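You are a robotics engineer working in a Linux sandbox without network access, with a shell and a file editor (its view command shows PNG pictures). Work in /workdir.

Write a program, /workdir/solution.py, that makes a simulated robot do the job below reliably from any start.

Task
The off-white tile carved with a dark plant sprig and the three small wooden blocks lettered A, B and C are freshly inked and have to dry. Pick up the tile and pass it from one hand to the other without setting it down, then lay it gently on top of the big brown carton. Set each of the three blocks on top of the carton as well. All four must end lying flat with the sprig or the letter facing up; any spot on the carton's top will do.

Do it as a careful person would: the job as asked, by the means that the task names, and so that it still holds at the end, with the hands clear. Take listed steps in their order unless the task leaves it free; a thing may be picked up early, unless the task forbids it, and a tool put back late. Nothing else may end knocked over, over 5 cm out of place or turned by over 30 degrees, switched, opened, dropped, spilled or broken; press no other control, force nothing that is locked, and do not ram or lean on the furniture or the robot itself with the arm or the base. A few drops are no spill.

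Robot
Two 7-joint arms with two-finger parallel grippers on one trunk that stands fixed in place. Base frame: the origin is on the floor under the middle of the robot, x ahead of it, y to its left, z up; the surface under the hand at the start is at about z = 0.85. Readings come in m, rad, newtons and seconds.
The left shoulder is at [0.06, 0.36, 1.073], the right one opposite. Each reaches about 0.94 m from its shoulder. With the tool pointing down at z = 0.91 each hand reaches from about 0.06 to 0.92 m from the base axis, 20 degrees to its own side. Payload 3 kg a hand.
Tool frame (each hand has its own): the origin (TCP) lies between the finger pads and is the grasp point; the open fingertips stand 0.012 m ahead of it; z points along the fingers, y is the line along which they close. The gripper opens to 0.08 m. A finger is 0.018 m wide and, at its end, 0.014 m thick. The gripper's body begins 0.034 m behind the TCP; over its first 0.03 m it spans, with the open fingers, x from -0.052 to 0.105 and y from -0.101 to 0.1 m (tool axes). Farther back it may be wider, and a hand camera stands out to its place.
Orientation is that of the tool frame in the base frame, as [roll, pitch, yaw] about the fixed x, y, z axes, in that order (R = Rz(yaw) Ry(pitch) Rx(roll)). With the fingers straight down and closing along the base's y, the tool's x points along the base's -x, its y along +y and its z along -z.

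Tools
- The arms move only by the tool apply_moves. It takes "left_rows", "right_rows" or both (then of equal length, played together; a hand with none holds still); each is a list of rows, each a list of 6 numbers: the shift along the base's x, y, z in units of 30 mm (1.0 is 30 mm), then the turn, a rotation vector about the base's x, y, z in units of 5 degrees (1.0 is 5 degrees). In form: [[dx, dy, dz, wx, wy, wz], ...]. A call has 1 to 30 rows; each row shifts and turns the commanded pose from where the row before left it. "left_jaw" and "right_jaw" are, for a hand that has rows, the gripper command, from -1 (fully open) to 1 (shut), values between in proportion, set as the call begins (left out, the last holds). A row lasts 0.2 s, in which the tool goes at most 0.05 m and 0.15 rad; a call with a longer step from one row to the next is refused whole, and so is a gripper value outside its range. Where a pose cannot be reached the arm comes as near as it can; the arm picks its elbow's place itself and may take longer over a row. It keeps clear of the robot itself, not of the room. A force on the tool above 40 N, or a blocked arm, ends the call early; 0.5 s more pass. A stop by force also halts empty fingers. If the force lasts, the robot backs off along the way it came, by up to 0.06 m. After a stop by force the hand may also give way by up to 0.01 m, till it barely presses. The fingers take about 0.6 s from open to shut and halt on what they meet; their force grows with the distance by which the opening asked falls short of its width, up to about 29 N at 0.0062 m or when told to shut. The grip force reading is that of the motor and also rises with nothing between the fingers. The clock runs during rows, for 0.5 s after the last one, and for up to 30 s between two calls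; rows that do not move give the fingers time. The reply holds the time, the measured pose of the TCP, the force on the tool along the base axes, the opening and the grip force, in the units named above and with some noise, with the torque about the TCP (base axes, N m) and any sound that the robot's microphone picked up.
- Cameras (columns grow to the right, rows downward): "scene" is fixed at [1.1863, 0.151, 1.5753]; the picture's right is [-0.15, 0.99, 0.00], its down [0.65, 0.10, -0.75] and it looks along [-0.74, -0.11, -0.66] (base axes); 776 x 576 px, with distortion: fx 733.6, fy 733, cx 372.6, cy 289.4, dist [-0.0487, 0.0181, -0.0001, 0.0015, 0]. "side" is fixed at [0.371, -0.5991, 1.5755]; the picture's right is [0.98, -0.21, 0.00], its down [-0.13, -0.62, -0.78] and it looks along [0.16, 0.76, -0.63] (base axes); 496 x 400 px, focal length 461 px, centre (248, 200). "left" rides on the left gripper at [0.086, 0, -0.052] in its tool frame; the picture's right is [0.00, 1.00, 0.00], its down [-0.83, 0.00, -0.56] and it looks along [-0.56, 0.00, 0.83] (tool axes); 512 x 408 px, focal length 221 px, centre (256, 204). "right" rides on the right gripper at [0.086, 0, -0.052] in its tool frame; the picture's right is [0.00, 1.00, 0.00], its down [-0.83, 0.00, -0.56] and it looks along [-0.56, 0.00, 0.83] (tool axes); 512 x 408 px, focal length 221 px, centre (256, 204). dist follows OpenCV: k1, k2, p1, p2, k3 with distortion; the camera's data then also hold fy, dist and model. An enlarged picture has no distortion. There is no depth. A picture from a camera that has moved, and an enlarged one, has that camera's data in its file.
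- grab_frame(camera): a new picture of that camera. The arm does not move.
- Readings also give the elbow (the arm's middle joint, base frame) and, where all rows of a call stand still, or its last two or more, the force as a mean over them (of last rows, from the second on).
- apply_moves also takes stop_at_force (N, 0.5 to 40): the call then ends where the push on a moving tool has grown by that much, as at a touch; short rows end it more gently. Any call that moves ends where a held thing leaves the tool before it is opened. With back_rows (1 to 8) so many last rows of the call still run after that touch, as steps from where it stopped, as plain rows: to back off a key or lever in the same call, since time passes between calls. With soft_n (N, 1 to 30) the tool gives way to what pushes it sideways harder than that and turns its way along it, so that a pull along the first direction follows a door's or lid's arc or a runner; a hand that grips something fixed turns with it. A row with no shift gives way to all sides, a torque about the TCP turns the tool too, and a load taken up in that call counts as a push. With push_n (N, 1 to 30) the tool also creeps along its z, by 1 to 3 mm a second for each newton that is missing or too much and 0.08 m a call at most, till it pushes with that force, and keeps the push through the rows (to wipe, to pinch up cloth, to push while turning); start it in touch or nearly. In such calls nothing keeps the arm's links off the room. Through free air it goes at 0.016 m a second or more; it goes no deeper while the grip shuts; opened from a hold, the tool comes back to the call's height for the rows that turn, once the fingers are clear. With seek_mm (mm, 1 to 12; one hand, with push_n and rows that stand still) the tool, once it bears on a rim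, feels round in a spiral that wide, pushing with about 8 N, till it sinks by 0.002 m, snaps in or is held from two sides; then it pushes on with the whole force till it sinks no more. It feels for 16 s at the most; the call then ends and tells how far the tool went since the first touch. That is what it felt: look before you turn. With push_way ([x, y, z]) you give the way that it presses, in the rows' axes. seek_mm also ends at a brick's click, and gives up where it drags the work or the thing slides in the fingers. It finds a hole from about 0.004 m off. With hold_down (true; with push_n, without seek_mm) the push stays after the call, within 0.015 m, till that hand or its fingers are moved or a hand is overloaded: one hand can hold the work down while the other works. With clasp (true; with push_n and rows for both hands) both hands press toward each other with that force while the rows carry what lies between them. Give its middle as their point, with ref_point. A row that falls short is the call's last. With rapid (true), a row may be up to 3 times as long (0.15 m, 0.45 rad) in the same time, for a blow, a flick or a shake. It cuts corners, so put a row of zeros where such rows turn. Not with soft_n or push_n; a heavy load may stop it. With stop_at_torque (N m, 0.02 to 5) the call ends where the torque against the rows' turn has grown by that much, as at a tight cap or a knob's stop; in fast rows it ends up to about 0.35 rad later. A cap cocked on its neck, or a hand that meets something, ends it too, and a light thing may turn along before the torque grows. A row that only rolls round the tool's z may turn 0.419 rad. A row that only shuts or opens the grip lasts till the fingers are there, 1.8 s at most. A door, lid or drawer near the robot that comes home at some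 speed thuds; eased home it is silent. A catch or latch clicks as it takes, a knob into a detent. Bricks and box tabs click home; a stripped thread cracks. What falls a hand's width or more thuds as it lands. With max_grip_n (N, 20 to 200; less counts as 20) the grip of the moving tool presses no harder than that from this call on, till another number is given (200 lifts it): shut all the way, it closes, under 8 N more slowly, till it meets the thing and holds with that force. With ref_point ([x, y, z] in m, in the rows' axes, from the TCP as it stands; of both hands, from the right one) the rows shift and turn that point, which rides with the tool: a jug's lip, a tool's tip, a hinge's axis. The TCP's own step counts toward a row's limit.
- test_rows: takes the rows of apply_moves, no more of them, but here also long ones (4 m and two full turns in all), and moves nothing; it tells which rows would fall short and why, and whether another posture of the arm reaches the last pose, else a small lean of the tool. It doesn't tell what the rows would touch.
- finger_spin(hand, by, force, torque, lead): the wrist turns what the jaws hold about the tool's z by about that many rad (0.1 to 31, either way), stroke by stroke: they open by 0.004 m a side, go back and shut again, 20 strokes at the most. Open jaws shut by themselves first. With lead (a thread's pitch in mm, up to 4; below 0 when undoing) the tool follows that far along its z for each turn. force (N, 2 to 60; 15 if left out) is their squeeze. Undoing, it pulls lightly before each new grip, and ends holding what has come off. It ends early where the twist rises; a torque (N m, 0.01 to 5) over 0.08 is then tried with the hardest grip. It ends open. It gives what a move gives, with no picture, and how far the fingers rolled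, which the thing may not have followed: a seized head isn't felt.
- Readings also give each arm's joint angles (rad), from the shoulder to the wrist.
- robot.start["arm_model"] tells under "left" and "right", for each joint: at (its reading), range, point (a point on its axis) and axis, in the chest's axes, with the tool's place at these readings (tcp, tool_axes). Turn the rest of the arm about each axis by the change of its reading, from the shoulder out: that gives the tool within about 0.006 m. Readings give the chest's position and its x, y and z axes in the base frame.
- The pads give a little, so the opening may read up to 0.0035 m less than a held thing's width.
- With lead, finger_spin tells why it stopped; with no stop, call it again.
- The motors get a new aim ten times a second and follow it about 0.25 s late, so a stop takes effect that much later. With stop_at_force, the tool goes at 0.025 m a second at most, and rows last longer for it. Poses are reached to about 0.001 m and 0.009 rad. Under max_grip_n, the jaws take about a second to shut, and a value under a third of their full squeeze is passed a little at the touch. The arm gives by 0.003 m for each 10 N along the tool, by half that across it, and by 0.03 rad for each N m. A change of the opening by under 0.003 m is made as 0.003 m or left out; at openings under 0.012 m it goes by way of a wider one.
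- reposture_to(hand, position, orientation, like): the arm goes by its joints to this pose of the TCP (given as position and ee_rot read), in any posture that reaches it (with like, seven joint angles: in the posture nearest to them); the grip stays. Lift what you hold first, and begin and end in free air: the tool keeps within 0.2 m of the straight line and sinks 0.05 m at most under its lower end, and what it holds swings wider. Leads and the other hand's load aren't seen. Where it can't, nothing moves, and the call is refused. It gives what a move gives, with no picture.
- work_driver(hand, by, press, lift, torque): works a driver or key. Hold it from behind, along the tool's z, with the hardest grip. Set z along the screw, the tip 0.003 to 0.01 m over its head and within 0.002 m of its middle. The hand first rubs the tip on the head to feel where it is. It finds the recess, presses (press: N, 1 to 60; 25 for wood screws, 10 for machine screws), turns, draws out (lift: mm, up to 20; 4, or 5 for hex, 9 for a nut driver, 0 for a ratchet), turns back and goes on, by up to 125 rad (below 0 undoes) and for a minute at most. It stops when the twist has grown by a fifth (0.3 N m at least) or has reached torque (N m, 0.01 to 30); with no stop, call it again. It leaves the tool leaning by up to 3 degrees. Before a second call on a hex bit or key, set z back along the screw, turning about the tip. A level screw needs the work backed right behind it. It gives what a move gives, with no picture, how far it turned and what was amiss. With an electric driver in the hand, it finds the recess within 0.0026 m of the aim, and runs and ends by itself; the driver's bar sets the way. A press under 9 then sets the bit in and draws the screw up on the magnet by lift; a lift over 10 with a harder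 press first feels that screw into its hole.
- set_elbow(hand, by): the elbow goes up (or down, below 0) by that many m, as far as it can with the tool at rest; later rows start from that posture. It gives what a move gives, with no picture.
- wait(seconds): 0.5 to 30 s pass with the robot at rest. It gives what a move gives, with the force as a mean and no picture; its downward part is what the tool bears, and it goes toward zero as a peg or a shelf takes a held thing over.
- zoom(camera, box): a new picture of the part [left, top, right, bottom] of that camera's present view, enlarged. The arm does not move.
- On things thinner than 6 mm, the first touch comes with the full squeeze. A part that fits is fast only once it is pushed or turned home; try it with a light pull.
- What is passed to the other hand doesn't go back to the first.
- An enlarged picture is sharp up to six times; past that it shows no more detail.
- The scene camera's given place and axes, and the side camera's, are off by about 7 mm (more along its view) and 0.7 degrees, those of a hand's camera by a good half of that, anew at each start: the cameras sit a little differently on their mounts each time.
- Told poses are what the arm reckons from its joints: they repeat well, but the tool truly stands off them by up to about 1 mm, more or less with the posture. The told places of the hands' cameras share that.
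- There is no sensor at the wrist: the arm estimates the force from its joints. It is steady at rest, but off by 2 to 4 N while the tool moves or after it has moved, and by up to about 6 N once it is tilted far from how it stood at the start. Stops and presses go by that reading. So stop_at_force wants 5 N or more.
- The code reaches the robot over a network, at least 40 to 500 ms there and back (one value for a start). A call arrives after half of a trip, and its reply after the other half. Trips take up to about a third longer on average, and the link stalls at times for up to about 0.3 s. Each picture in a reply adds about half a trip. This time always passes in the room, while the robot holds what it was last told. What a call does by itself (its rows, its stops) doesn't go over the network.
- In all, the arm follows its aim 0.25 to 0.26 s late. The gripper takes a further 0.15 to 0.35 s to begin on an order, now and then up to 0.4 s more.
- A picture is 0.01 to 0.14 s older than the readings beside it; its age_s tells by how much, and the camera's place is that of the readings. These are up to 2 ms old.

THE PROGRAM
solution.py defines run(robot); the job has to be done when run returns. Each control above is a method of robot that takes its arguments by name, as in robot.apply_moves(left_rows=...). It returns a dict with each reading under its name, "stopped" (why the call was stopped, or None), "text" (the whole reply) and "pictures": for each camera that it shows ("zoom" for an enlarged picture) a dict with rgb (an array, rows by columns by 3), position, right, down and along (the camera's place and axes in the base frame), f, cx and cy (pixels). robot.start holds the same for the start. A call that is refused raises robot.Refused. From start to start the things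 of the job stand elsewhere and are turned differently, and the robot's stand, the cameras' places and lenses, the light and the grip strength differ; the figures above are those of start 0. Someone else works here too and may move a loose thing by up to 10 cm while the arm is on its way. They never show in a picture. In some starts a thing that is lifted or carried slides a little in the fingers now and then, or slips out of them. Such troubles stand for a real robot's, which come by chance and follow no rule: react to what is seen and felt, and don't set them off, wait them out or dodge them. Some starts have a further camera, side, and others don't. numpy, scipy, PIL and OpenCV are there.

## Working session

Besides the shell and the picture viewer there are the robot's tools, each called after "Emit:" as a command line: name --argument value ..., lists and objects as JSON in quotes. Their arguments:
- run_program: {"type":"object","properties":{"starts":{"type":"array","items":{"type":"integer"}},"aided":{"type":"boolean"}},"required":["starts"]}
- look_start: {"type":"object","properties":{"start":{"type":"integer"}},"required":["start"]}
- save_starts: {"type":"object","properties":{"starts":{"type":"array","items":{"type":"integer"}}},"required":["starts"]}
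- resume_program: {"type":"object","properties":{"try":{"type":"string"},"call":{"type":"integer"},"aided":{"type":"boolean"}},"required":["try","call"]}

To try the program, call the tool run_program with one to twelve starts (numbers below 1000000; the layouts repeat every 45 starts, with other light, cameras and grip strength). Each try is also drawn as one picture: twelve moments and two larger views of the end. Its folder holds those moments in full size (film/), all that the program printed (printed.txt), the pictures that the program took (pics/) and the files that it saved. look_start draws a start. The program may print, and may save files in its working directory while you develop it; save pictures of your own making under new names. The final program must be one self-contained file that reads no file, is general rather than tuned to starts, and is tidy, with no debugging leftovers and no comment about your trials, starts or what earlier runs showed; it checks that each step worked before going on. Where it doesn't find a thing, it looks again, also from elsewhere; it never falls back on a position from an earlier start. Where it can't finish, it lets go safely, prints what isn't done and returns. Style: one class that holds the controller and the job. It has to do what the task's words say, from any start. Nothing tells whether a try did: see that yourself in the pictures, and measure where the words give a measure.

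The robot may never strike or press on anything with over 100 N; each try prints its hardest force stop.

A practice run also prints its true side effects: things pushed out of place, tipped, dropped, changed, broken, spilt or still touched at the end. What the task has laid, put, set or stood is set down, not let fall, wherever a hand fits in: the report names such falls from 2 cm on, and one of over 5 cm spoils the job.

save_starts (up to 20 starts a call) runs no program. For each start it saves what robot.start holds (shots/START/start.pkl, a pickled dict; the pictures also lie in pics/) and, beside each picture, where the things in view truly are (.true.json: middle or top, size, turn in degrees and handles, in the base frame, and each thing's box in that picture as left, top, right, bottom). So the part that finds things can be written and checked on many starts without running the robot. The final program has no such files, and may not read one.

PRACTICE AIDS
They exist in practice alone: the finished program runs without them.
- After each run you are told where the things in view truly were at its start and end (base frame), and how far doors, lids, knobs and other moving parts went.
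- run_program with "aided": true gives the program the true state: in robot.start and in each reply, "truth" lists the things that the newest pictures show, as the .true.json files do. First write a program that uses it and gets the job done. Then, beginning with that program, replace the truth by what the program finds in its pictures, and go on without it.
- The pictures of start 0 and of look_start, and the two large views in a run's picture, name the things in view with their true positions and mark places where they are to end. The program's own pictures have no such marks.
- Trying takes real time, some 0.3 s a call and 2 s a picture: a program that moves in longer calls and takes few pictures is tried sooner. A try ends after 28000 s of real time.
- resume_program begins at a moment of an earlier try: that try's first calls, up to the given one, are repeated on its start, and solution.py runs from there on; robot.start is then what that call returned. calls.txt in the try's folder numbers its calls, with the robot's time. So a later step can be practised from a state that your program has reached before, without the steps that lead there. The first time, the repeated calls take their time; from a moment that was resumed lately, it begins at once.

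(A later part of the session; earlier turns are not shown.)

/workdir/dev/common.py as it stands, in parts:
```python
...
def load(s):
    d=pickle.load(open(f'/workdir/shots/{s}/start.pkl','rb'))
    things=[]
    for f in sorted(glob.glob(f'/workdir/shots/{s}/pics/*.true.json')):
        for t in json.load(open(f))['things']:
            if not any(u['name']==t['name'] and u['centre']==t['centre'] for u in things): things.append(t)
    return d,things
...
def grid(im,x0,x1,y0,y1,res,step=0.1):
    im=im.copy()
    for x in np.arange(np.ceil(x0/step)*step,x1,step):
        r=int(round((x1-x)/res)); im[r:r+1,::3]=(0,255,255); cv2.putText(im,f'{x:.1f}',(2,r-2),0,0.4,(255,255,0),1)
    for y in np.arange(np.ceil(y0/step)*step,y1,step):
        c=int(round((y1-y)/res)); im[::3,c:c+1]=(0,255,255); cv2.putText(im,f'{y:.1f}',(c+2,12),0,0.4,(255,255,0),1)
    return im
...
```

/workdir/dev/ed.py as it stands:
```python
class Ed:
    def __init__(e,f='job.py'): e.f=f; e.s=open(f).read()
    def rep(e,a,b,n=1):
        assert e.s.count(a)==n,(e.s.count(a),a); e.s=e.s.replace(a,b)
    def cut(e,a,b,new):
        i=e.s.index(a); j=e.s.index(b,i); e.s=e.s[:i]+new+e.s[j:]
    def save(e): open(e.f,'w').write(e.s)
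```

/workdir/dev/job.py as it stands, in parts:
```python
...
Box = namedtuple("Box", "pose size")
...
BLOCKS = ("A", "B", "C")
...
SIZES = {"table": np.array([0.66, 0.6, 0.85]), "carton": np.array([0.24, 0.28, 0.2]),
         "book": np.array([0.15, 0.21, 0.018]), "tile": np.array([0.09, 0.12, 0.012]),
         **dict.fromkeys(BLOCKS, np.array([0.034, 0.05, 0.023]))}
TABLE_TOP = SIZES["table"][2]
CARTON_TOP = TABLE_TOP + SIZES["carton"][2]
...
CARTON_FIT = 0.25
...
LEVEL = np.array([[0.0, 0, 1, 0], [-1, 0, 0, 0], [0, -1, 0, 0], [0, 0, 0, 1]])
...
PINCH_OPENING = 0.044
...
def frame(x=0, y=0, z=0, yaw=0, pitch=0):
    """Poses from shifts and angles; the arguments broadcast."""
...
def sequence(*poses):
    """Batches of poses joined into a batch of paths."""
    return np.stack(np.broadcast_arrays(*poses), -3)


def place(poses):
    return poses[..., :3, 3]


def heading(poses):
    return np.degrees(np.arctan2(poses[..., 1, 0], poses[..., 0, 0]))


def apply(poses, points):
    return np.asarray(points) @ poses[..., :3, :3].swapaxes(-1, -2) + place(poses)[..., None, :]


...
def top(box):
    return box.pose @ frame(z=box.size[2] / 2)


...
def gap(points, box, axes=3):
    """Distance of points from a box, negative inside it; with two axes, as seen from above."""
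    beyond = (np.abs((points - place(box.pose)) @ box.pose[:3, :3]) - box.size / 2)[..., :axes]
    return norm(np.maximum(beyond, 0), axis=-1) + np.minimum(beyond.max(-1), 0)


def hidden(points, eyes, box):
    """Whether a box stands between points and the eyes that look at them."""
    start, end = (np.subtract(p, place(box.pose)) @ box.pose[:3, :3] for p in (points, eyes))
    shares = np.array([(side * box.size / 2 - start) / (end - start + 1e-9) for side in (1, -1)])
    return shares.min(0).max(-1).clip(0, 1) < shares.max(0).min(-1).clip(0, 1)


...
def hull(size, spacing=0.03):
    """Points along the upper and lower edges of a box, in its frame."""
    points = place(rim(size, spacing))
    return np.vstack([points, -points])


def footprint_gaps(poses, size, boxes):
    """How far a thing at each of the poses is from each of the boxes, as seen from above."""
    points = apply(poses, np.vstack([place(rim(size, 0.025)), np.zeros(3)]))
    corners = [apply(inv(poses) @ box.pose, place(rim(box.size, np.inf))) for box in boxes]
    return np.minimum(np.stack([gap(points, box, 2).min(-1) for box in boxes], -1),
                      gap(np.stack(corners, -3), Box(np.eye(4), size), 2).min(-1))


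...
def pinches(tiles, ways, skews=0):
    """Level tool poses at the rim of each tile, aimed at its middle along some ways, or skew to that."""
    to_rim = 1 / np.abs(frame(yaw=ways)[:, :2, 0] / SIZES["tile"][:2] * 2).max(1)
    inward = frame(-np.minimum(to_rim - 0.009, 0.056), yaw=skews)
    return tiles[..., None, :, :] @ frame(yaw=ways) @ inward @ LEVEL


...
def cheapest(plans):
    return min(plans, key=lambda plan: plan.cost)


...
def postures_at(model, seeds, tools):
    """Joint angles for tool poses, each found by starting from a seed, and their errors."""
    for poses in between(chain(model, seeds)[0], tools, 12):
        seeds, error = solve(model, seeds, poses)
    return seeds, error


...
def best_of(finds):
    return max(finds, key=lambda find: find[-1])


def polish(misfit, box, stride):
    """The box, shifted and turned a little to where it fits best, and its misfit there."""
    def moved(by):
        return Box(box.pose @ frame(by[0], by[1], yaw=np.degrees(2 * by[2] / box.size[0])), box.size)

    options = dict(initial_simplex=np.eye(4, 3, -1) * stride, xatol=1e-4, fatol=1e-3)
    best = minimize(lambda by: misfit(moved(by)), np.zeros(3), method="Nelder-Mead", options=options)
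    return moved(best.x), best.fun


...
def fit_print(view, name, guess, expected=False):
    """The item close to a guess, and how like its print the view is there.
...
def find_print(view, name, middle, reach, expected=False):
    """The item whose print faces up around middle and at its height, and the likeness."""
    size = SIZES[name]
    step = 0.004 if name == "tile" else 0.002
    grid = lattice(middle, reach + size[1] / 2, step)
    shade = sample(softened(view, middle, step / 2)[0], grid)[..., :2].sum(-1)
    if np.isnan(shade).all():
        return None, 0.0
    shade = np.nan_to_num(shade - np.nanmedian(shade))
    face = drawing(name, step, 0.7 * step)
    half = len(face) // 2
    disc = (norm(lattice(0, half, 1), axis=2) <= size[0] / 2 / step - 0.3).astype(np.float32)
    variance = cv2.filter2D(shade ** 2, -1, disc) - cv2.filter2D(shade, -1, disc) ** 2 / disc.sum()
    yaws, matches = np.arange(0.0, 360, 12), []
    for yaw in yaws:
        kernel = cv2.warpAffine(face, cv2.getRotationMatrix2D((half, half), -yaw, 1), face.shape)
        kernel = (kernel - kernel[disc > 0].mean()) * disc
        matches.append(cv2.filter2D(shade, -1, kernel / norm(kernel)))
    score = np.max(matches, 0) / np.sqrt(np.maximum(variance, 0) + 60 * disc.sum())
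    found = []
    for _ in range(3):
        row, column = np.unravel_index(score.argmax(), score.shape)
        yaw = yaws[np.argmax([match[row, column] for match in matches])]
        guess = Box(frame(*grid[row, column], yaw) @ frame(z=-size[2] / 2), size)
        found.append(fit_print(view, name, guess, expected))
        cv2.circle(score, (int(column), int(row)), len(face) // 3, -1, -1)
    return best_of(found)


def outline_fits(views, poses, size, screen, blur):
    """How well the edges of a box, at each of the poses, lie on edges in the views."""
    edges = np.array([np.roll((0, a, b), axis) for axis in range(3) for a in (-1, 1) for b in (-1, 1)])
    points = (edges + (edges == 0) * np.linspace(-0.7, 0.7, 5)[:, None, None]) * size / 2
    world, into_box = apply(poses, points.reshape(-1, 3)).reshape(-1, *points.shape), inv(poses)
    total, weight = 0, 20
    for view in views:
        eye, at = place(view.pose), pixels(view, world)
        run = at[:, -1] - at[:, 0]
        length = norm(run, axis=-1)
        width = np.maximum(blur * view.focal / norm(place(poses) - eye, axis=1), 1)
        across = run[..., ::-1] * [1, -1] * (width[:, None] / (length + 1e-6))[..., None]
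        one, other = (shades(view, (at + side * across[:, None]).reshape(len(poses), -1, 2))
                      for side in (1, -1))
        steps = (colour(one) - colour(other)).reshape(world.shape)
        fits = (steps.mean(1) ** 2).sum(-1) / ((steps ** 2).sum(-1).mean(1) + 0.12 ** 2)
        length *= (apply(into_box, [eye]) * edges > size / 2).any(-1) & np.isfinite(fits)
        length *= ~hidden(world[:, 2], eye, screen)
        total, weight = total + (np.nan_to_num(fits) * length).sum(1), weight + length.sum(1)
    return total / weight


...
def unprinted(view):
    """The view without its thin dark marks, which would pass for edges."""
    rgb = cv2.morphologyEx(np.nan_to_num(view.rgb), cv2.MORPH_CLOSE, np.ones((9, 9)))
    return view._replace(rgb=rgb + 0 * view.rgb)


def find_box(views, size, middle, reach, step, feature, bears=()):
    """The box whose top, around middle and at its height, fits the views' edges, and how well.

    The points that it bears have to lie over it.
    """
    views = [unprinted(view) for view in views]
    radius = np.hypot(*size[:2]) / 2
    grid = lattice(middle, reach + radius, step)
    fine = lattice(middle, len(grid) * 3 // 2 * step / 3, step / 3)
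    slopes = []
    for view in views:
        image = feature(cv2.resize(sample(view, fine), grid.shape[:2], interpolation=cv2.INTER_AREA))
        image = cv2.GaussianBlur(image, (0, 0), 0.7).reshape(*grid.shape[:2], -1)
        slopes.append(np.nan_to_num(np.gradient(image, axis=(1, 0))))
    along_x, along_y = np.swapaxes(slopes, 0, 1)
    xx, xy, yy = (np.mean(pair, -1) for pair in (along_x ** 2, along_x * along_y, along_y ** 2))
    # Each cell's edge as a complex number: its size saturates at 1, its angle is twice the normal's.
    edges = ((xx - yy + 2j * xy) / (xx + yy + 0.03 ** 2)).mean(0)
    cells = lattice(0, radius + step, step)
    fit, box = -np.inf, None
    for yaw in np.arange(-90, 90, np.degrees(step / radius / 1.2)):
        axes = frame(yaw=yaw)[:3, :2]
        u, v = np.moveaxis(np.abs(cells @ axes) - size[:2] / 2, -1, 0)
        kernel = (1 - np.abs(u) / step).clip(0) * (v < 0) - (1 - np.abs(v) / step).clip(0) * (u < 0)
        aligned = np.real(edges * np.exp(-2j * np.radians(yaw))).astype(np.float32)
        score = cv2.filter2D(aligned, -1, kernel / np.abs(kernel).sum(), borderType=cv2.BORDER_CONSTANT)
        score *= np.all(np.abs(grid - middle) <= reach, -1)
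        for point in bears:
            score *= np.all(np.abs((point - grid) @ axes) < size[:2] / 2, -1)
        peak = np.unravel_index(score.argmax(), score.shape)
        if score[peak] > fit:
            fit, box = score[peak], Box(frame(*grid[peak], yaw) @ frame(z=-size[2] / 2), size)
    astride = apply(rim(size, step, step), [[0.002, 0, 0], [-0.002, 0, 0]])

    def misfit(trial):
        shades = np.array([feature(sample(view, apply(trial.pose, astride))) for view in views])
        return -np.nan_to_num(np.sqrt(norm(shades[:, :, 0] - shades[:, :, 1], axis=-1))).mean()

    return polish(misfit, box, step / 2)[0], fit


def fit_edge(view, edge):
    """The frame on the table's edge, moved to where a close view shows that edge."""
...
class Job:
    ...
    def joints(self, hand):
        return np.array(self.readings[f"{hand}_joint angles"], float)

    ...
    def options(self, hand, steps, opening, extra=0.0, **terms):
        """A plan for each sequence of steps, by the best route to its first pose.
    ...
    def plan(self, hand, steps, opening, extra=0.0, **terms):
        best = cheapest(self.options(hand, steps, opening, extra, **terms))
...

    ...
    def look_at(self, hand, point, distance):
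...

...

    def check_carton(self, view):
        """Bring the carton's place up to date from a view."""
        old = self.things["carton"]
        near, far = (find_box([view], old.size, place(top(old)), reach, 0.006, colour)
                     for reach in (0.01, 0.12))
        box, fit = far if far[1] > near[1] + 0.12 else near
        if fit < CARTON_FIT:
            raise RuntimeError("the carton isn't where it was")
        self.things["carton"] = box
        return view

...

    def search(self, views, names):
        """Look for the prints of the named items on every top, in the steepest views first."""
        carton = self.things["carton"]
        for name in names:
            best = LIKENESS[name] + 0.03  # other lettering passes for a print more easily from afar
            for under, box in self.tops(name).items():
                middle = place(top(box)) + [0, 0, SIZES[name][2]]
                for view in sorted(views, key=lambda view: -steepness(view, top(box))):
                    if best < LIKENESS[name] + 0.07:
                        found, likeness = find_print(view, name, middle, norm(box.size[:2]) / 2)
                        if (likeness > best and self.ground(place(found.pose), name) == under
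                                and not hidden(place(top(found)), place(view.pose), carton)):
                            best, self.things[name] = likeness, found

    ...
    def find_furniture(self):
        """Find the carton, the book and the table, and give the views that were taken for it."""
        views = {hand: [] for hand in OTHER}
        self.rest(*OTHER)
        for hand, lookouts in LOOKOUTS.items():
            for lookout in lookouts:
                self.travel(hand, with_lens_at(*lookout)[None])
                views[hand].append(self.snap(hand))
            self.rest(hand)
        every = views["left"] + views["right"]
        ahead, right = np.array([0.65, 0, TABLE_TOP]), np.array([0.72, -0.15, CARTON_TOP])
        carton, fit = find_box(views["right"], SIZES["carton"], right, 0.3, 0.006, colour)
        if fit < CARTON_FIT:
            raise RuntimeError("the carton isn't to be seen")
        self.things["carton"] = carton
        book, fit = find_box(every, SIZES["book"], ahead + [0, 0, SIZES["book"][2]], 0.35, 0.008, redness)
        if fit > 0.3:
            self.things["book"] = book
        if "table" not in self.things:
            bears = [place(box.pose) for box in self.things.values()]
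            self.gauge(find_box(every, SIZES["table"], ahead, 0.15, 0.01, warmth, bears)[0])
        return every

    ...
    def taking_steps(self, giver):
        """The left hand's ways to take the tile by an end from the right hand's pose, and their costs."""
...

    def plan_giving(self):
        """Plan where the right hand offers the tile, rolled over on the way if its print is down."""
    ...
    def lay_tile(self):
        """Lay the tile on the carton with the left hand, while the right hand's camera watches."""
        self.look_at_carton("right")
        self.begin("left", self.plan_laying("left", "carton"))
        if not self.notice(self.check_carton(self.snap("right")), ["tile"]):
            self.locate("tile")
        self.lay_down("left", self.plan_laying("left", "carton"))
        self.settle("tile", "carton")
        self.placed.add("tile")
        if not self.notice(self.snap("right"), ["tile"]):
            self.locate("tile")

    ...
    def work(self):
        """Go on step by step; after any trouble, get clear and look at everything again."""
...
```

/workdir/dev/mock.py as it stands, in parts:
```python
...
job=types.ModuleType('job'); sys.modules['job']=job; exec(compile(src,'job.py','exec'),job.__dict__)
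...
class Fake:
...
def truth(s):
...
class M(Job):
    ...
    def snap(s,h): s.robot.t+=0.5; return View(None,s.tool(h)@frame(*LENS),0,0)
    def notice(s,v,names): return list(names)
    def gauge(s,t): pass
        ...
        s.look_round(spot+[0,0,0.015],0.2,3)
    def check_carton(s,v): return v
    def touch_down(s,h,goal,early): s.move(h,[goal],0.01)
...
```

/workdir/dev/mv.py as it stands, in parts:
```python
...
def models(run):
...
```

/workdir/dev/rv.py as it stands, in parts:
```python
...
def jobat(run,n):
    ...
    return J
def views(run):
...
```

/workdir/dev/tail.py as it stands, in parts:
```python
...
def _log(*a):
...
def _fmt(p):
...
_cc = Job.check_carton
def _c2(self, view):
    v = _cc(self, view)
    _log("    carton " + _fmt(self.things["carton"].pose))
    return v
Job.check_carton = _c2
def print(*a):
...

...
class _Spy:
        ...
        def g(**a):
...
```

```bash
cd /workdir/dev; cat > /tmp/e.py <<'E'
from ed import Ed
e=Ed()
e.rep('''def polish(misfit, box, stride):''','''def peaks(scores, grid, yaws, size, count):
    """Boxes with their tops at the best places in a grid, which has a score for each yaw, and the scores."""
    best = scores.max(0)
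    for _ in range(count):
        row, column = np.unravel_index(best.argmax(), best.shape)
        pose = frame(*grid[row, column], yaws[scores[:, row, column].argmax()])
        yield Box(pose @ frame(z=-size[2] / 2), size), best[row, column]
        best[norm(grid - place(pose), axis=-1) < min(size[1] / 3, 0.05)] = -np.inf


def polish(misfit, box, stride):''')
e.cut('''    score = np.max(matches, 0) / np.sqrt(''','''def outline_fits(''','''    scores = matches / np.sqrt(np.maximum(variance, 0) + 60 * disc.sum())
    return best_of(fit_print(view, name, guess, expected) for guess, _ in peaks(scores, grid, yaws, size, 3))


''')
e.rep('''def outline_fits(views, poses, size, screen, blur):
    """How well the edges of a box, at each of the poses, lie on edges in the views."""''','''def outline_fits(views, poses, size, screen, blur):
    """How well a box's edges, at each of the poses, lie on edges in the views; a screen may hide some."""''')
e.rep('''        length *= ~hidden(world[:, 2], eye, screen)
''','''        if screen:
            length *= ~hidden(world[:, 2], eye, screen)
''')
e.rep('''def find_box(views, size, middle, reach, step, feature, bears=()):
    """The box whose top, around middle and at its height, fits the views' edges, and how well.

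    The points that it bears have to lie over it.
    """''','''def find_boxes(views, size, middle, reach, step, feature, count=1, bears=()):
    """The boxes whose tops, around middle and at its height, fit the views' edges best, and how well.

    The points that such a box bears have to lie over it.
    """''')
e.rep('''    fit, box = -np.inf, None
    for yaw in np.arange(-90, 90, np.degrees(step / radius / 1.2)):
''','''    yaws, scores = np.arange(-90, 90, np.degrees(step / radius / 1.2)), []
    for yaw in yaws:
''')
e.rep('''        peak = np.unravel_index(score.argmax(), score.shape)
        if score[peak] > fit:
            fit, box = score[peak], Box(frame(*grid[peak], yaw) @ frame(z=-size[2] / 2), size)
''','''        scores.append(score)
''')
e.rep('''    return polish(misfit, box, step / 2)[0], fit
''','''    found = peaks(np.array(scores), grid, yaws, size, count)
    return [(polish(misfit, box, step / 2)[0], fit) for box, fit in found]


def find_carton(views, middle, reach, count):
    """Of some likely tops, the one under which the whole carton fits the views best, and how well."""
    plain = [unprinted(view) for view in views]
    return best_of((box, fit + outline_fits(plain, box.pose[None], box.size, None, 0.003)[0])
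                   for box, fit in find_boxes(views, SIZES["carton"], middle, reach, 0.006, colour, count))
''')
e.cut('''    def check_carton(self, view):''','''    def search(self''','''    def check_carton(self, *views):
        """Find the carton in some views; where it was, unless it shows much better elsewhere."""
        box, fit = find_carton(views, np.array([0.72, -0.15, CARTON_TOP]), 0.3, 5)
        if "carton" in self.things:
            near, near_fit = find_carton(views, place(top(self.things["carton"])), 0.01, 1)
            if near_fit > fit - 0.15:
                box, fit = near, near_fit
        if fit < CARTON_FIT:
            raise RuntimeError("the carton isn't to be seen")
        self.things["carton"] = box

    def look_at_carton(self, hand):
        view = self.look_at(hand, place(top(self.things["carton"])), 0.36)
        self.check_carton(view)
        return view

''')
e.cut('''        ahead, right = np.array([0.65, 0, TABLE_TOP])''','''        return every''','''        self.check_carton(*views["right"])
        ahead = np.array([0.65, 0, TABLE_TOP])
        (book, fit), = find_boxes(every, SIZES["book"], ahead + [0, 0, SIZES["book"][2]], 0.35, 0.008, redness)
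        if fit > 0.3:
            self.things["book"] = book
        if "table" not in self.things:
            bears = [place(box.pose) for box in self.things.values()]
            (table, _), = find_boxes(every, SIZES["table"], ahead, 0.15, 0.01, warmth, bears=bears)
            self.gauge(table)
''')
e.rep('''        if not self.notice(self.check_carton(self.snap("right")), ["tile"]):
''','''        view = self.snap("right")
        self.check_carton(view)
        if not self.notice(view, ["tile"]):
''')
e.save()
E
PYTHONPATH=. python /tmp/e.py; sed -i 's/def check_carton(s,v): return v/def check_carton(s,*v): pass/' mock.py; python - <<'E'
s=open('tail.py').read()
s=s.replace('''def _c2(self, view):
    v = _cc(self, view)
    _log("    carton " + _fmt(self.things["carton"].pose))
    return v''','''def _c2(self, *views):
    _cc(self, *views)
    _log(f"    box@{self.robot.n} " + _fmt(self.things["carton"].pose))''')
open('tail.py','w').write(s)
E
cat > t54.py <<'E'
from rv import *
import re,time
from multiprocessing import Pool
def one(d):
    run=d.split('/')[-1]; out=[]
    V=views(run); L=open(d+'/debug.txt').read().split('\n')
    for i,l in enumerate(L):
        if ('] lay_tile' in l or '] inspect' in l) and '(call' in L[i-1]:
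            n=int(re.search(r'call (\d+)',L[i-1]).group(1))
            cs=[m for m in L[i:i+8] if m.startswith('    carton (') and 'table' not in m]
            if not cs: continue
            c=[float(x) for x in re.search(r'carton \(([^)]*)\)',cs[0]).group(1).split(',')]
            for q,k in enumerate([x for x in sorted(V) if x>n][:2 if 'lay' in l else 1]):
                t=time.process_time()
                near,nf=find_carton([V[k]],np.array([c[0],c[1],CARTON_TOP]),0.01,1); far,ff=find_carton([V[k]],np.array([0.72,-0.15,CARTON_TOP]),0.3,5)
                out.append((round(float(nf),2),round(float(ff),2),run[-3:],k,l.split()[1]+str(q),round(1000*norm(place(near.pose)-c[:3])),round(1000*norm(place(far.pose)-c[:3])),round(time.process_time()-t,1)))
    return out
if __name__=='__main__':
    R=sum(Pool(2).map(one,sorted(glob.glob('/workdir/runs/03[01]_start*')+glob.glob('/workdir/runs/027_start*'))),[]); print(len(R))
    for r in sorted(R)[:10]: print(r)
    print()
    for r in R:
        if r[6]>8 or r[5]>5: print(r)
E
time python t54.py
```

```text
99
(0.79, 0.77, '255', 116, 'inspect0', 0, 0, 0.9)
(0.81, 0.79, '236', 45, 'lay_tile1', 0, 0, 0.7)
(0.85, 0.88, '233', 119, 'inspect0', 0, 0, 0.9)
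(0.86, 0.66, '244', 153, 'inspect0', 0, 14, 0.9)
(0.9, 0.88, '227', 59, 'lay_tile1', 0, 1, 0.6)
(0.9, 0.88, '229', 52, 'lay_tile1', 1, 1, 0.7)
(0.9, 0.92, '252', 82, 'lay_tile1', 0, 1, 0.9)
(0.91, 0.89, '249', 169, 'inspect0', 0, 0, 0.9)
(0.91, 0.91, '235', 44, 'lay_tile1', 0, 0, 0.8)
(0.92, 0.95, '251', 59, 'lay_tile1', 1, 1, 0.8)

(1.07, 0.73, '221', 66, 'lay_tile1', 0, 35, 0.7)
(1.1, 1.22, '237', 46, 'lay_tile1', 8, 0, 0.7)
(0.92, 1.15, '242', 129, 'inspect0', 0, 217, 0.8)
(0.86, 0.66, '244', 153, 'inspect0', 0, 14, 0.9)
(1.06, 1.01, '251', 351, 'inspect0', 10, 10, 0.8)
real	0m56.516s
user	1m35.460s
sys	0m4.220s
```

```bash
cd /workdir/dev; cat > /tmp/e.py <<'E'
from ed import Ed
e=Ed()
e.cut('''def find_carton(views''','''def fit_edge(''','''def find_cartons(views, middle, reach, count):
    """The likeliest places of the carton, and how well its top and its whole outline fit the views there."""
    plain = [unprinted(view) for view in views]
    return [(box, fit + outline_fits(plain, box.pose[None], box.size, None, 0.003)[0])
            for box, fit in find_boxes(views, SIZES["carton"], middle, reach, 0.006, colour, count)]


''')
e.cut('''    def check_carton(self, *views):''','''    def search(self''','''    def check_carton(self, views, anywhere=False):
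        """Find the carton in some views; where it was, unless it shows much better elsewhere."""
        old = self.things.get("carton")
        middle, reach = (CARTON_SIDE, 0.3) if anywhere else (place(top(old)), 0.12)
        finds = find_cartons(views, middle, reach, 5)
        if old:
            finds = [(box, fit - 0.2 * (norm(place(box.pose - old.pose)) > 0.02))
                     for box, fit in finds + find_cartons(views, place(top(old)), 0.01, 1)]
        box, fit = best_of(finds)
        if fit < CARTON_FIT:
            raise RuntimeError("the carton isn't to be seen")
        self.things["carton"] = box

    def look_at_carton(self, hand):
        view = self.look_at(hand, place(top(self.things["carton"])), 0.36)
        self.check_carton([view])
        return view

''')
e.rep('''self.check_carton(*views["right"])
        ahead = np.array([0.65, 0, TABLE_TOP])
        (book, fit), = find_boxes(every, SIZES["book"], ahead + [0, 0, SIZES["book"][2]], 0.35, 0.008, redness)
''','''self.check_carton(views["right"], anywhere=True)
        middle = AHEAD + [0, 0, SIZES["book"][2]]
        (book, fit), = find_boxes(every, SIZES["book"], middle, 0.35, 0.008, redness)
''')
e.rep('''SIZES["table"], ahead, 0.15''','''SIZES["table"], AHEAD, 0.15''')
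e.rep('''        self.check_carton(view)
        if not self.notice(view, ["tile"]):''','''        self.check_carton([view])
        if not self.notice(view, ["tile"]):''')
e.rep('''CARTON_TOP = TABLE_TOP + SIZES["carton"][2]
''','''CARTON_TOP = TABLE_TOP + SIZES["carton"][2]
# The middles of the areas in which the table and the carton are looked for.
AHEAD = np.array([0.65, 0, TABLE_TOP])
CARTON_SIDE = np.array([0.72, -0.15, CARTON_TOP])
''')
e.rep("CARTON_FIT = 0.25","CARTON_FIT = 0.55")
e.rep("a small thing's outline, the carton's top.","a small thing's outline, the carton.")
e.save()
E
PYTHONPATH=. python /tmp/e.py; sed -i 's/def check_carton(s,\*v): pass/def check_carton(s,*v,**k): pass/' mock.py; sed -i 's/def _c2(self, \*views):/def _c2(self, *views, **k):/; s/_cc(self, \*views)/_cc(self, *views, **k)/' tail.py
cat > t55.py <<'E'
from rv import *
import re,time,inspect
from multiprocessing import Pool
D=pickle.load(open('surveys.pkl','rb'))
def one(i):
    run,j,vs,c=D[i]; vs=[v._replace(rgb=v.rgb.astype(np.float32)) for v in vs]
    F=find_cartons(vs[:2],CARTON_SIDE,0.3,5); ok=[norm(place(b.pose)-c[:3])<0.03 for b,_ in F]
    b,f=best_of(F)
    m=max([f for (b,f),o in zip(F,ok) if o],default=0)-max([f for (b,f),o in zip(F,ok) if not o],default=0)
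    Bk=find_boxes(vs,SIZES['book'],AHEAD+[0,0,0.018],0.35,0.008,redness,3)
    bm=Bk[0][1]-max([f for x,f in Bk[1:] if norm(place(x.pose-Bk[0][0].pose))>0.03],default=0)
    T=find_boxes(vs,SIZES['table'],AHEAD,0.15,0.01,warmth,3,[place(b.pose),place(Bk[0][0].pose)])
    tm=T[0][1]-max([f for x,f in T[1:] if norm(place(x.pose-T[0][0].pose))>0.03],default=0)
    return [round(float(x),2) for x in (m,f,1000*norm(place(b.pose)-c[:3]),Bk[0][1],bm,T[0][1],tm)]+[run,j]
if __name__=='__main__':
    R=Pool(2).map(one,range(len(D)))
    for k,lab in ((0,'carton margin'),(1,'carton fit'),(3,'book fit'),(4,'book margin'),(5,'table fit'),(6,'table margin')): print(lab,[(r[k],r[7],r[8]) for r in sorted(R,key=lambda r:r[k])[:7]])
    print([(r[2],r[7],r[8]) for r in sorted(R,key=lambda r:-r[2])[:7]])
E
time python t55.py
```

```text
carton margin [(0.18, '246', 0), (0.2, '251', 4), (0.21, '251', 5), (0.21, '254', 3), (0.24, '206', 5), (0.25, '251', 1), (0.25, '251', 3)]
carton fit [(0.82, '251', 4), (0.83, '246', 0), (0.84, '251', 5), (0.85, '254', 3), (0.87, '206', 5), (0.88, '246', 6), (0.88, '251', 1)]
book fit [(0.52, '228', 0), (0.52, '228', 1), (0.54, '223', 0), (0.54, '223', 5), (0.54, '223', 1), (0.55, '194', 7), (0.55, '212', 0)]
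book margin [(0.06, '195', 0), (0.06, '223', 0), (0.06, '223', 0), (0.06, '223', 1), (0.06, '255', 0), (0.06, '255', 1), (0.07, '196', 2)]
table fit [(0.28, '234', 0), (0.29, '198', 0), (0.29, '216', 0), (0.29, '219', 0), (0.29, '221', 0), (0.29, '221', 14), (0.29, '221', 0)]
table margin [(0.05, '254', 0), (0.07, '228', 0), (0.07, '250', 0), (0.08, '198', 0), (0.08, '233', 0), (0.08, '243', 0), (0.08, '254', 3)]
[(18.35, '251', 6), (18.0, '251', 8), (16.84, '251', 7), (14.99, '243', 4), (10.18, '251', 9), (10.11, '216', 2), (9.25, '219', 3)]
real	1m31.501s
user	2m52.554s
sys	0m2.223s
```

```bash
cd /workdir/dev; for f in ../runs/0[23]*/debug.txt; do grep -m1 -o "table ([^)]*)" $f; done | python -c "
import sys,collections
c=collections.Counter()
for l in sys.stdin:
    x,y,z,a=eval(l[6:]); c[(round(x,2),round(y,2),round(a))]+=1
print(sorted(c.items()))"
cat > t56.py <<'E'
from rv import *
run='031_start247'
J=jobat(run,32); g=J.plan_giving(); print('giving',place(g.steps[-2]),heading(g.steps[-2]@inv(LEVEL)),g.cost,g.joints,g.posture)
steps,extra=J.taking_steps(g.steps[-2]); print(extra)
print('before',[round(p.cost,1) for p in J.options('left',steps,PINCH_OPENING,extra,touch='tile',rival=g.joints)])
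K=jobat(run,36); print(K.joints('right'),place(K.aims['right']),K.joints('left'),place(K.aims['left']))
steps,extra=K.taking_steps(K.aims['right']); print(extra)
print('after',[round(p.cost,1) for p in K.options('left',steps,PINCH_OPENING,extra,touch='tile')])
print('after, rival',[round(p.cost,1) for p in K.options('left',steps,PINCH_OPENING,extra,touch='tile',rival=g.joints)])
print(place(J.loads['right'][1]),place(K.loads['right'][1]), place(inv(K.loads['right'][1])))
E
python t56.py
```

```text
[((0.62, -0.0, 0), 38), ((0.62, 0.05, 0), 11), ((0.67, -0.0, -1), 2), ((0.67, -0.0, 0), 8), ((0.67, 0.05, 0), 2), ((0.72, -0.09, -45), 2), ((0.72, -0.08, -44), 1), ((0.72, -0.01, -45), 1), ((0.73, -0.08, -45), 2)]
giving [0.44 0.03 1.05] 0.0 0.582091742335889 [ 0.843 -0.024  0.381  2.553 -1.854  1.368  0.99 ] None
[1.2  0.84 0.45 0.   0.45 0.84 1.2  1.2  0.84  inf  inf  inf  inf  inf]
before [inf, inf, inf, inf, inf, inf, inf, np.float64(1.8), inf, inf, inf, inf, inf, inf]
[ 0.766 -0.091  0.318  2.48  -1.927  1.223  0.897] [0.441 0.029 1.1  ] [0.286 0.405 0.325 1.117 0.079 1.929 0.625] [0.559 0.03  1.222]
[1.2  0.84 0.45 0.   0.45 0.84 1.2  1.2  0.84  inf  inf  inf  inf  inf]
after [inf, inf, inf, inf, inf, inf, inf, inf, inf, inf, inf, inf, inf, inf]
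after, rival [inf, inf, inf, inf, inf, inf, inf, np.float64(1.8), inf, inf, inf, inf, inf, inf]
[0.    0.    0.056] [-0.001  0.     0.057] [-0.037  0.043 -0.   ]
```

```bash
cd /workdir/dev; cat > t56.py <<'E'
from rv import *
run='031_start247'
J=jobat(run,39); print(place(J.aims['right']),J.joints('right')); g=J.plan_giving(); print('giving',place(g.steps[-2]),heading(g.steps[-2]@inv(LEVEL)),g.cost,g.joints,g.posture)
steps,extra=J.taking_steps(g.steps[-2])
print('before',[round(float(p.cost),1) for p in J.options('left',steps,PINCH_OPENING,extra,touch='tile',rival=g.joints)])
print('actual',[round(float(p.cost),1) for p in J.options('left',steps,PINCH_OPENING,extra,touch='tile')])
print('actual as rival',[round(float(p.cost),1) for p in J.options('left',steps,PINCH_OPENING,extra,touch='tile',rival=J.joints('right'))])
E
python t56.py; sed -n '/def plan_giving/,/def plan_laying/p' job.py
```

```text
[0.44  0.031 1.12 ] [ 0.764 -0.133  0.316  2.471 -1.908  1.196  0.853]
giving [0.44 0.03 1.12] 0.0 0.44522256814756633 [ 0.823 -0.198  0.376  2.54  -1.798  1.257  0.835] None
before [inf, inf, inf, inf, inf, inf, inf, 1.9, inf, inf, inf, inf, inf, inf]
actual [inf, inf, inf, inf, inf, inf, inf, inf, inf, inf, inf, inf, inf, inf]
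actual as rival [inf, inf, inf, inf, inf, inf, inf, inf, inf, inf, inf, inf, inf, inf]
    def plan_giving(self):
        """Plan where the right hand offers the tile, rolled over on the way if its print is down."""
        hold = self.loads["right"][1]
        x, y, z, yaw = choices((0.32, 0.38, 0.44), (-0.04, 0.03, 0.1), (1.05, 1.12), (-15, 0, 15, 30))
        givers = frame(x, y, z, yaw) @ LEVEL
        rolled = (LEVEL @ hold)[2, 2] < 0
        roll = [-180 * rolled] if faces_up(self.things["tile"]) else [0, -90, -180]
        steps = givers[:, None] @ frame(yaw=[*roll, roll[-1]], z=[0] * len(roll) + [-0.05])
        middles = place(steps[:, -2] @ hold)
        bare = np.min([gap(middles, box, 2) for box in self.clutter("table", ()) if box.size[2] > 0.01]
                      + [-gap(middles, self.things["table"], 2)], 0)
        givings = [plan for plan in self.options("right", steps, 0.012, 10 * np.maximum(0.1 - bare, 0))
                   if np.isfinite(plan.cost)]
        best, least = None, np.inf
        for giving in sorted(givings, key=lambda plan: plan.cost):
            if giving.cost + 2 < least:
                steps, extra = self.taking_steps(giving.steps[-2])
                taking = cheapest(self.options("left", steps, PINCH_OPENING, extra, touch="tile",
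                                               rival=giving.joints))
                if giving.cost + taking.cost < least:
                    best, least = giving, giving.cost + taking.cost
        if best is None:
            raise RuntimeError("no place to pass the tile")
        return best

    def hand_over(self):
        """Bring the tile over the table, where the left hand takes it from the right."""
        giving = self.plan_giving()
        self.begin("right", giving._replace(route=[*giving.route, *giving.steps[1:-1]]))
        self.locate("tile")
        steps, extra = self.taking_steps(self.aims["right"])
        plan = self.plan("left", steps, PINCH_OPENING, extra, touch="tile")
        self.begin("left", plan, PINCH_OPENING)
        self.feel("left", plan.steps[1])
        self.grip("left", "tile", 0.012, 0.012)
        self.release("right", PINCH_OPENING)
        self.back_off("right")
        self.command("left", [[0] * 6])

    def plan_laying(self, hand, support):
```

```bash
cd /workdir/dev; cat > /tmp/e.py <<'E'
from ed import Ed
e=Ed()
e.cut('''    def taking_steps(self, giver):''','''    def plan_giving(''','''    def taking_steps(self, giver):
        """The left hand's ways to take the tile from the right hand's pose, and costs: best by an end."""
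        ways = np.arange(0, 360, 15)
        grips = pinches(giver @ self.loads["right"][1], ways)
        apart = norm(place(grips) - place(giver), axis=-1) > 0.055
        return sequence(grips @ frame(z=-0.06), grips), np.where(apart, 0.03 * np.abs(ways % 180 - 90), np.inf)

''')
e.rep('''        givings = [plan for plan in self.options("right", steps, 0.012, 10 * np.maximum(0.1 - bare, 0))
                   if np.isfinite(plan.cost)]
''','''        extra = 10 * np.maximum(0.1 - bare, 0) + 0.3 * self.chance.random(len(steps))
        givings = [plan for plan in self.options("right", steps, 0.012, extra) if np.isfinite(plan.cost)]
''')
e.rep('''                taking = cheapest(self.options("left", steps, PINCH_OPENING, extra, touch="tile",
                                               rival=giving.joints))
''','''                (rival,), _ = postures_at(self.models["right"], giving.joints[None], giving.steps[-2:-1])
                taking = cheapest(self.options("left", steps, PINCH_OPENING, extra, touch="tile", rival=rival))
''')
e.save()
E
PYTHONPATH=. python /tmp/e.py; sed -n '20,140p' mock.py
```

```text
class Refused(Exception): pass
class Fake:
    Refused=Refused
    def __init__(s,d): s.start=d; s.r={k:v for k,v in d.items() if k!='pictures'}; s.t=0; s.slack=9; s.calls=0
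    def apply_moves(s,**k):
        s.calls+=1
        for h in OTHER:
            if h+'_rows' not in k: continue
            m=s.J.models[h]; q=np.array([s.r[h+'_joint angles']],float)
            if h not in s.aim: s.aim[h]=s.J.tool(h)
            a=s.aim[h].copy()
            assert len(k[h+'_rows'])<=30
            for row in k[h+'_rows']:
                row=np.array(row,float); assert norm(row[:3])*0.03<=0.05 and norm(row[3:])*np.radians(5)<=0.15
                a[:3,3]+=row[:3]*0.03; a[:3,:3]=Rotation.from_rotvec(row[3:]*np.radians(5)).as_matrix()@a[:3,:3]
                q,e=solve(m,q,a[None]); s.t+=0.2
                s.slack=min(s.slack,np.abs(q[0][:,None]-m['range']).min())
            s.t+=0.8
            T=chain(m,q)[0][0]; s.aim[h]=T if e[0]>0.002 else a
            s.r=dict(s.r); s.r[h+'_joint angles']=q[0]; s.r[h+'_position']=place(T); s.r[h+'_ee_rot']=Rotation.from_matrix(T[:3,:3]).as_euler('xyz')
            if h+'_jaw' in k: s.r[h+'_grip_width']=max((1-k[h+'_jaw'])*0.04,s.inside.get(h,0))
        s.r['stopped']=None
        return s.r
    def reposture_to(s,hand,position,orientation,like):
        h=hand; m=s.J.models[h]; s.calls+=1; q=np.array([like]); a=frame(*position); a[:3,:3]=Rotation.from_euler('xyz',orientation).as_matrix()
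        s.t+=1+1.3*np.abs(q[0]-s.r[h+'_joint angles']).max(); s.aim[h]=a
        s.r=dict(s.r); s.r[h+'_joint angles']=q[0]; s.r[h+'_position']=place(a); s.r[h+'_ee_rot']=orientation; s.r['stopped']=None
        return s.r
TAB={17:(0.72,-0.088,-45),21:(0.72,-0.088,-45),27:(0.72,-0.088,-45),29:(0.72,-0.018,-45)}
def truth(s):
    d,T=load(s); g=lambda n:[t for t in T if t['name']==n]
    B=lambda t,n: Box(frame(*t['centre'],t['yaw']),SIZES[n])
    th={'carton':B(g('stock carton')[0],'carton'),'tile':B(g('lino block')[0],'tile')}
    for n,t in zip(BLOCKS,g('type block')): th[n]=B(t,n)
    if s in TAB: x,y,a=TAB[s]
    else:
        a=0
        if g('edition book'): c=g('edition book')[0]['centre']; x,y=c[0]+0.22,c[1]+0.18
        else: x,y=0.62,0
    tb=th['table']=Box(frame(x,y,0.425,a),SIZES['table'])
    th['book']=Box(tb.pose@frame(-0.22,-0.18,0.434),SIZES['book'])
    return d,th,[Box(tb.pose@frame(-0.01,-0.16,0.425),np.array([0.16,0.195,0.005]))]
class M(Job):
    def survey(s):
        for hand, lookouts in LOOKOUTS.items():
            s.rest(OTHER[hand])
            for lookout in lookouts: s.travel(hand, with_lens_at(*lookout)[None])
            s.rest(hand)
        if not s.things: s.things=dict(s.th); s.sheets=s.sh
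        table=s.things['table']
        s.keep_out = Box(table.pose @ frame(0, table.size[1] / 2 + 0.35, 0.5), np.array([0.66, 0.2, 2.0]))
    def snap(s,h): s.robot.t+=0.5; return View(None,s.tool(h)@frame(*LENS),0,0)
    def notice(s,v,names): return list(names)
    def gauge(s,t): pass
    def trace(s,v,old): return old
    def recognise(s,v,n): return s.things[n]
    def swing(s,h,p): n=s.robot.calls; super().swing(h,p); s.log.append('~'+h[0]+('R' if p is s.resting[h] else '')+('!' if h in s.loads else '')+str(s.robot.calls-n))
    def release(s,h,o):
        s.robot.inside[h]=0; s.last=s.things[s.loads[h][0]]; super().release(h,o)
    def examine(s,n,spot):
        u=upright(s.last); flat=frame(*spot[:2],TABLE_TOP+u.size[2]/2,heading(u.pose)); s.things[n]=Box(flat@inv(u.pose)@s.last.pose,SIZES[n]); s.log.append(f'f{s.things[n].pose[2,2]:.0f}/{np.degrees(np.arccos(min(1,u.pose[2,2]))):.0f}')
        s.look_round(spot+[0,0,0.015],0.2,3)
    def check_carton(s,*v,**k): pass
    def touch_down(s,h,goal,early): s.move(h,[goal],0.01)
    def grip(s,h,n,w,w2): s.robot.inside[h]=w; super().grip(h,n,w,w2); s.log.append(f'{h[0]}:{n}'+(f'({heading(s.aims[h]@inv(LEVEL)):.0f})' if n=='tile' else ''))
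    def push_tile_in(s):
        if len(s.log)>32: raise RuntimeError('loop')
        super().push_tile_in(); s.log.append(f'in{s.margin("tile")*1000:.0f}')
    def approach(s,h,n,*a):
        if n=='tile' and a[-1]==h: s.log.append(h[0].upper())
        return super().approach(h,n,*a)
    def lay_down(s,h,p): super().lay_down(h,p); s.log.append(f'lay({heading(s.aims[h]@inv(LEVEL)):.0f},{-s.margin("tile")*1000:.0f})')
    def push_tile(s):
        a=s.things['tile'].pose; s.log.append('P')
        if len(s.log)>32: raise RuntimeError('loop')
        super().push_tile(); b=s.things['tile'].pose; s.J_tr.append(b)
        if norm(place(a)-place(b))>1e-4: s.log[-1]=f'P{1000*norm(place(a)-place(b)):.0f}/{-1000*gap(place(b),s.things["table"],2):.0f}'
    def set_block(s,h,lane):
        if len(s.log)>32: raise RuntimeError('loop')
        super().set_block(h,lane); s.log.append('>c' if lane is None else '>t')
job.find_mount=lambda *a: np.zeros(3)
def one(s,verbose=False):
    d,th,sh=truth(s); rb=Fake(d); rb.aim={}; rb.inside={}; J=M(rb); rb.J=J; J.th=th; J.sh=sh; J.log=[]; J.J_tr=[]
    out=[]; job.print=(lambda *a: out.append(' '.join(map(str,a))))
    t0=time.time()
    if verbose:
        J.survey()
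        while True:
            t1=time.time()
            try: more=J.step()
            except RuntimeError as e: print(e,J.log,J.joints('left'),J.joints('right')); print('\n'.join(why)); break
            if verbose>1: print(J.log[-3:],round(time.time()-t1,1),round(rb.t),J.joints('left'),J.joints('right'))
            if not more: break
    else: J.work()
    return f'{s} cpu {time.time()-t0:.0f} sim {rb.t:.0f} calls {rb.calls} slack {rb.slack:.2f} '+' '.join(J.log)+' | '+'; '.join(dict.fromkeys(o[:60] for o in out))
if __name__=='__main__':
    if sys.argv[1]=='v': [print(one(int(a),1)) for a in sys.argv[2:]]
    else:
        from multiprocessing import Pool
        L=range(45) if sys.argv[1]=='all' else list(map(int,sys.argv[1:]))
        with Pool(2) as p:
            for r in p.imap(one,L): print(r,flush=True)
```

```bash
cd /workdir/dev; cat > fuzz.py <<'E'
import os; os.environ['OMP_NUM_THREADS']=os.environ['OPENBLAS_NUM_THREADS']='1'
from mock import *
import mock
class F(M):
    def shove(s,h,goal):
        super().shove(h,goal); r=s.rng; t=s.things['tile']
        s.things['tile']=Box(t.pose@frame(*r.normal(0,0.0015,2),0,r.normal(0,2.5)),t.size)
    def pick_block(s,names,lane=None):
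        if lane is None and TILE: raise StopIteration
        return super().pick_block(names,lane)
TILE=os.environ.get('TILE')
def make(k):
    r=np.random.default_rng(k); d,th,sh=truth(k%45); tb=th['table']
    def jig(n,reach,inset,turn):
        for _ in range(300):
            b=th[n]; a=r.uniform(0,2*np.pi); q=reach*r.uniform()**.5
            p=frame(q*np.cos(a),q*np.sin(a))@b.pose@frame(yaw=r.uniform(-turn,turn))
            oth=[x for m,x in th.items() if m not in (n,'table')]+(sh if n!='carton' else [])
            if footprint_gaps(p,b.size,oth).min()>0.012 and -gap(apply(p,hull(b.size)),tb,2).max()>inset: th[n]=Box(p,b.size); return
    jig('carton',0.02,-0.03,20); jig('tile',0.1,-0.02,180)
    for n in BLOCKS: jig(n,0.1,0.003,180)
    rb=Fake(d); rb.aim={}; rb.inside={}; J=F(rb); rb.J=J; J.th=th; J.sh=sh; J.log=[]; J.J_tr=[]; J.rng=r
    return J,rb
def fz(k):
    J,rb=make(k); out=[]; job.print=(lambda *a: out.append(' '.join(map(str,a)))); t0=time.time(); job.PATIENCE=5
    try: J.work()
    except StopIteration: out.append('tile done')
    return f'{k} cpu {time.time()-t0:.0f} '+' '.join(J.log)+' | '+'; '.join(f'{o[:50]} x{out.count(o)}' for o in dict.fromkeys(out))
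if __name__=='__main__':
    from multiprocessing import Pool
    L=range(int(sys.argv[1]),int(sys.argv[2])) if sys.argv[1]!='l' else list(map(int,sys.argv[2:]))
    with Pool(2) as p:
        for r in p.imap(fz,L): print(r,flush=True)
E
(TILE=1 timeout 3000 python fuzz.py 0 180 > f1.txt 2>&1 &) ; sleep 570; wc -l f1.txt; grep "Trouble\|Not on\|Error" f1.txt | cut -c1-260
```

```text
105 f1.txt
40 cpu 18 P P179/24 r:tile(-9) l:tile(-135) ~r5 lay(-86,30) R in17 | Trouble: no safe way for the right arm to change i x2; tile done x1
66 cpu 13 P l:B >t P P155/226 P P28/222 P P33/221 P ~lR4 P P P P | Trouble: no safe way for the right hand x5; Not on the carton as asked: tile, A, B, C x1
```

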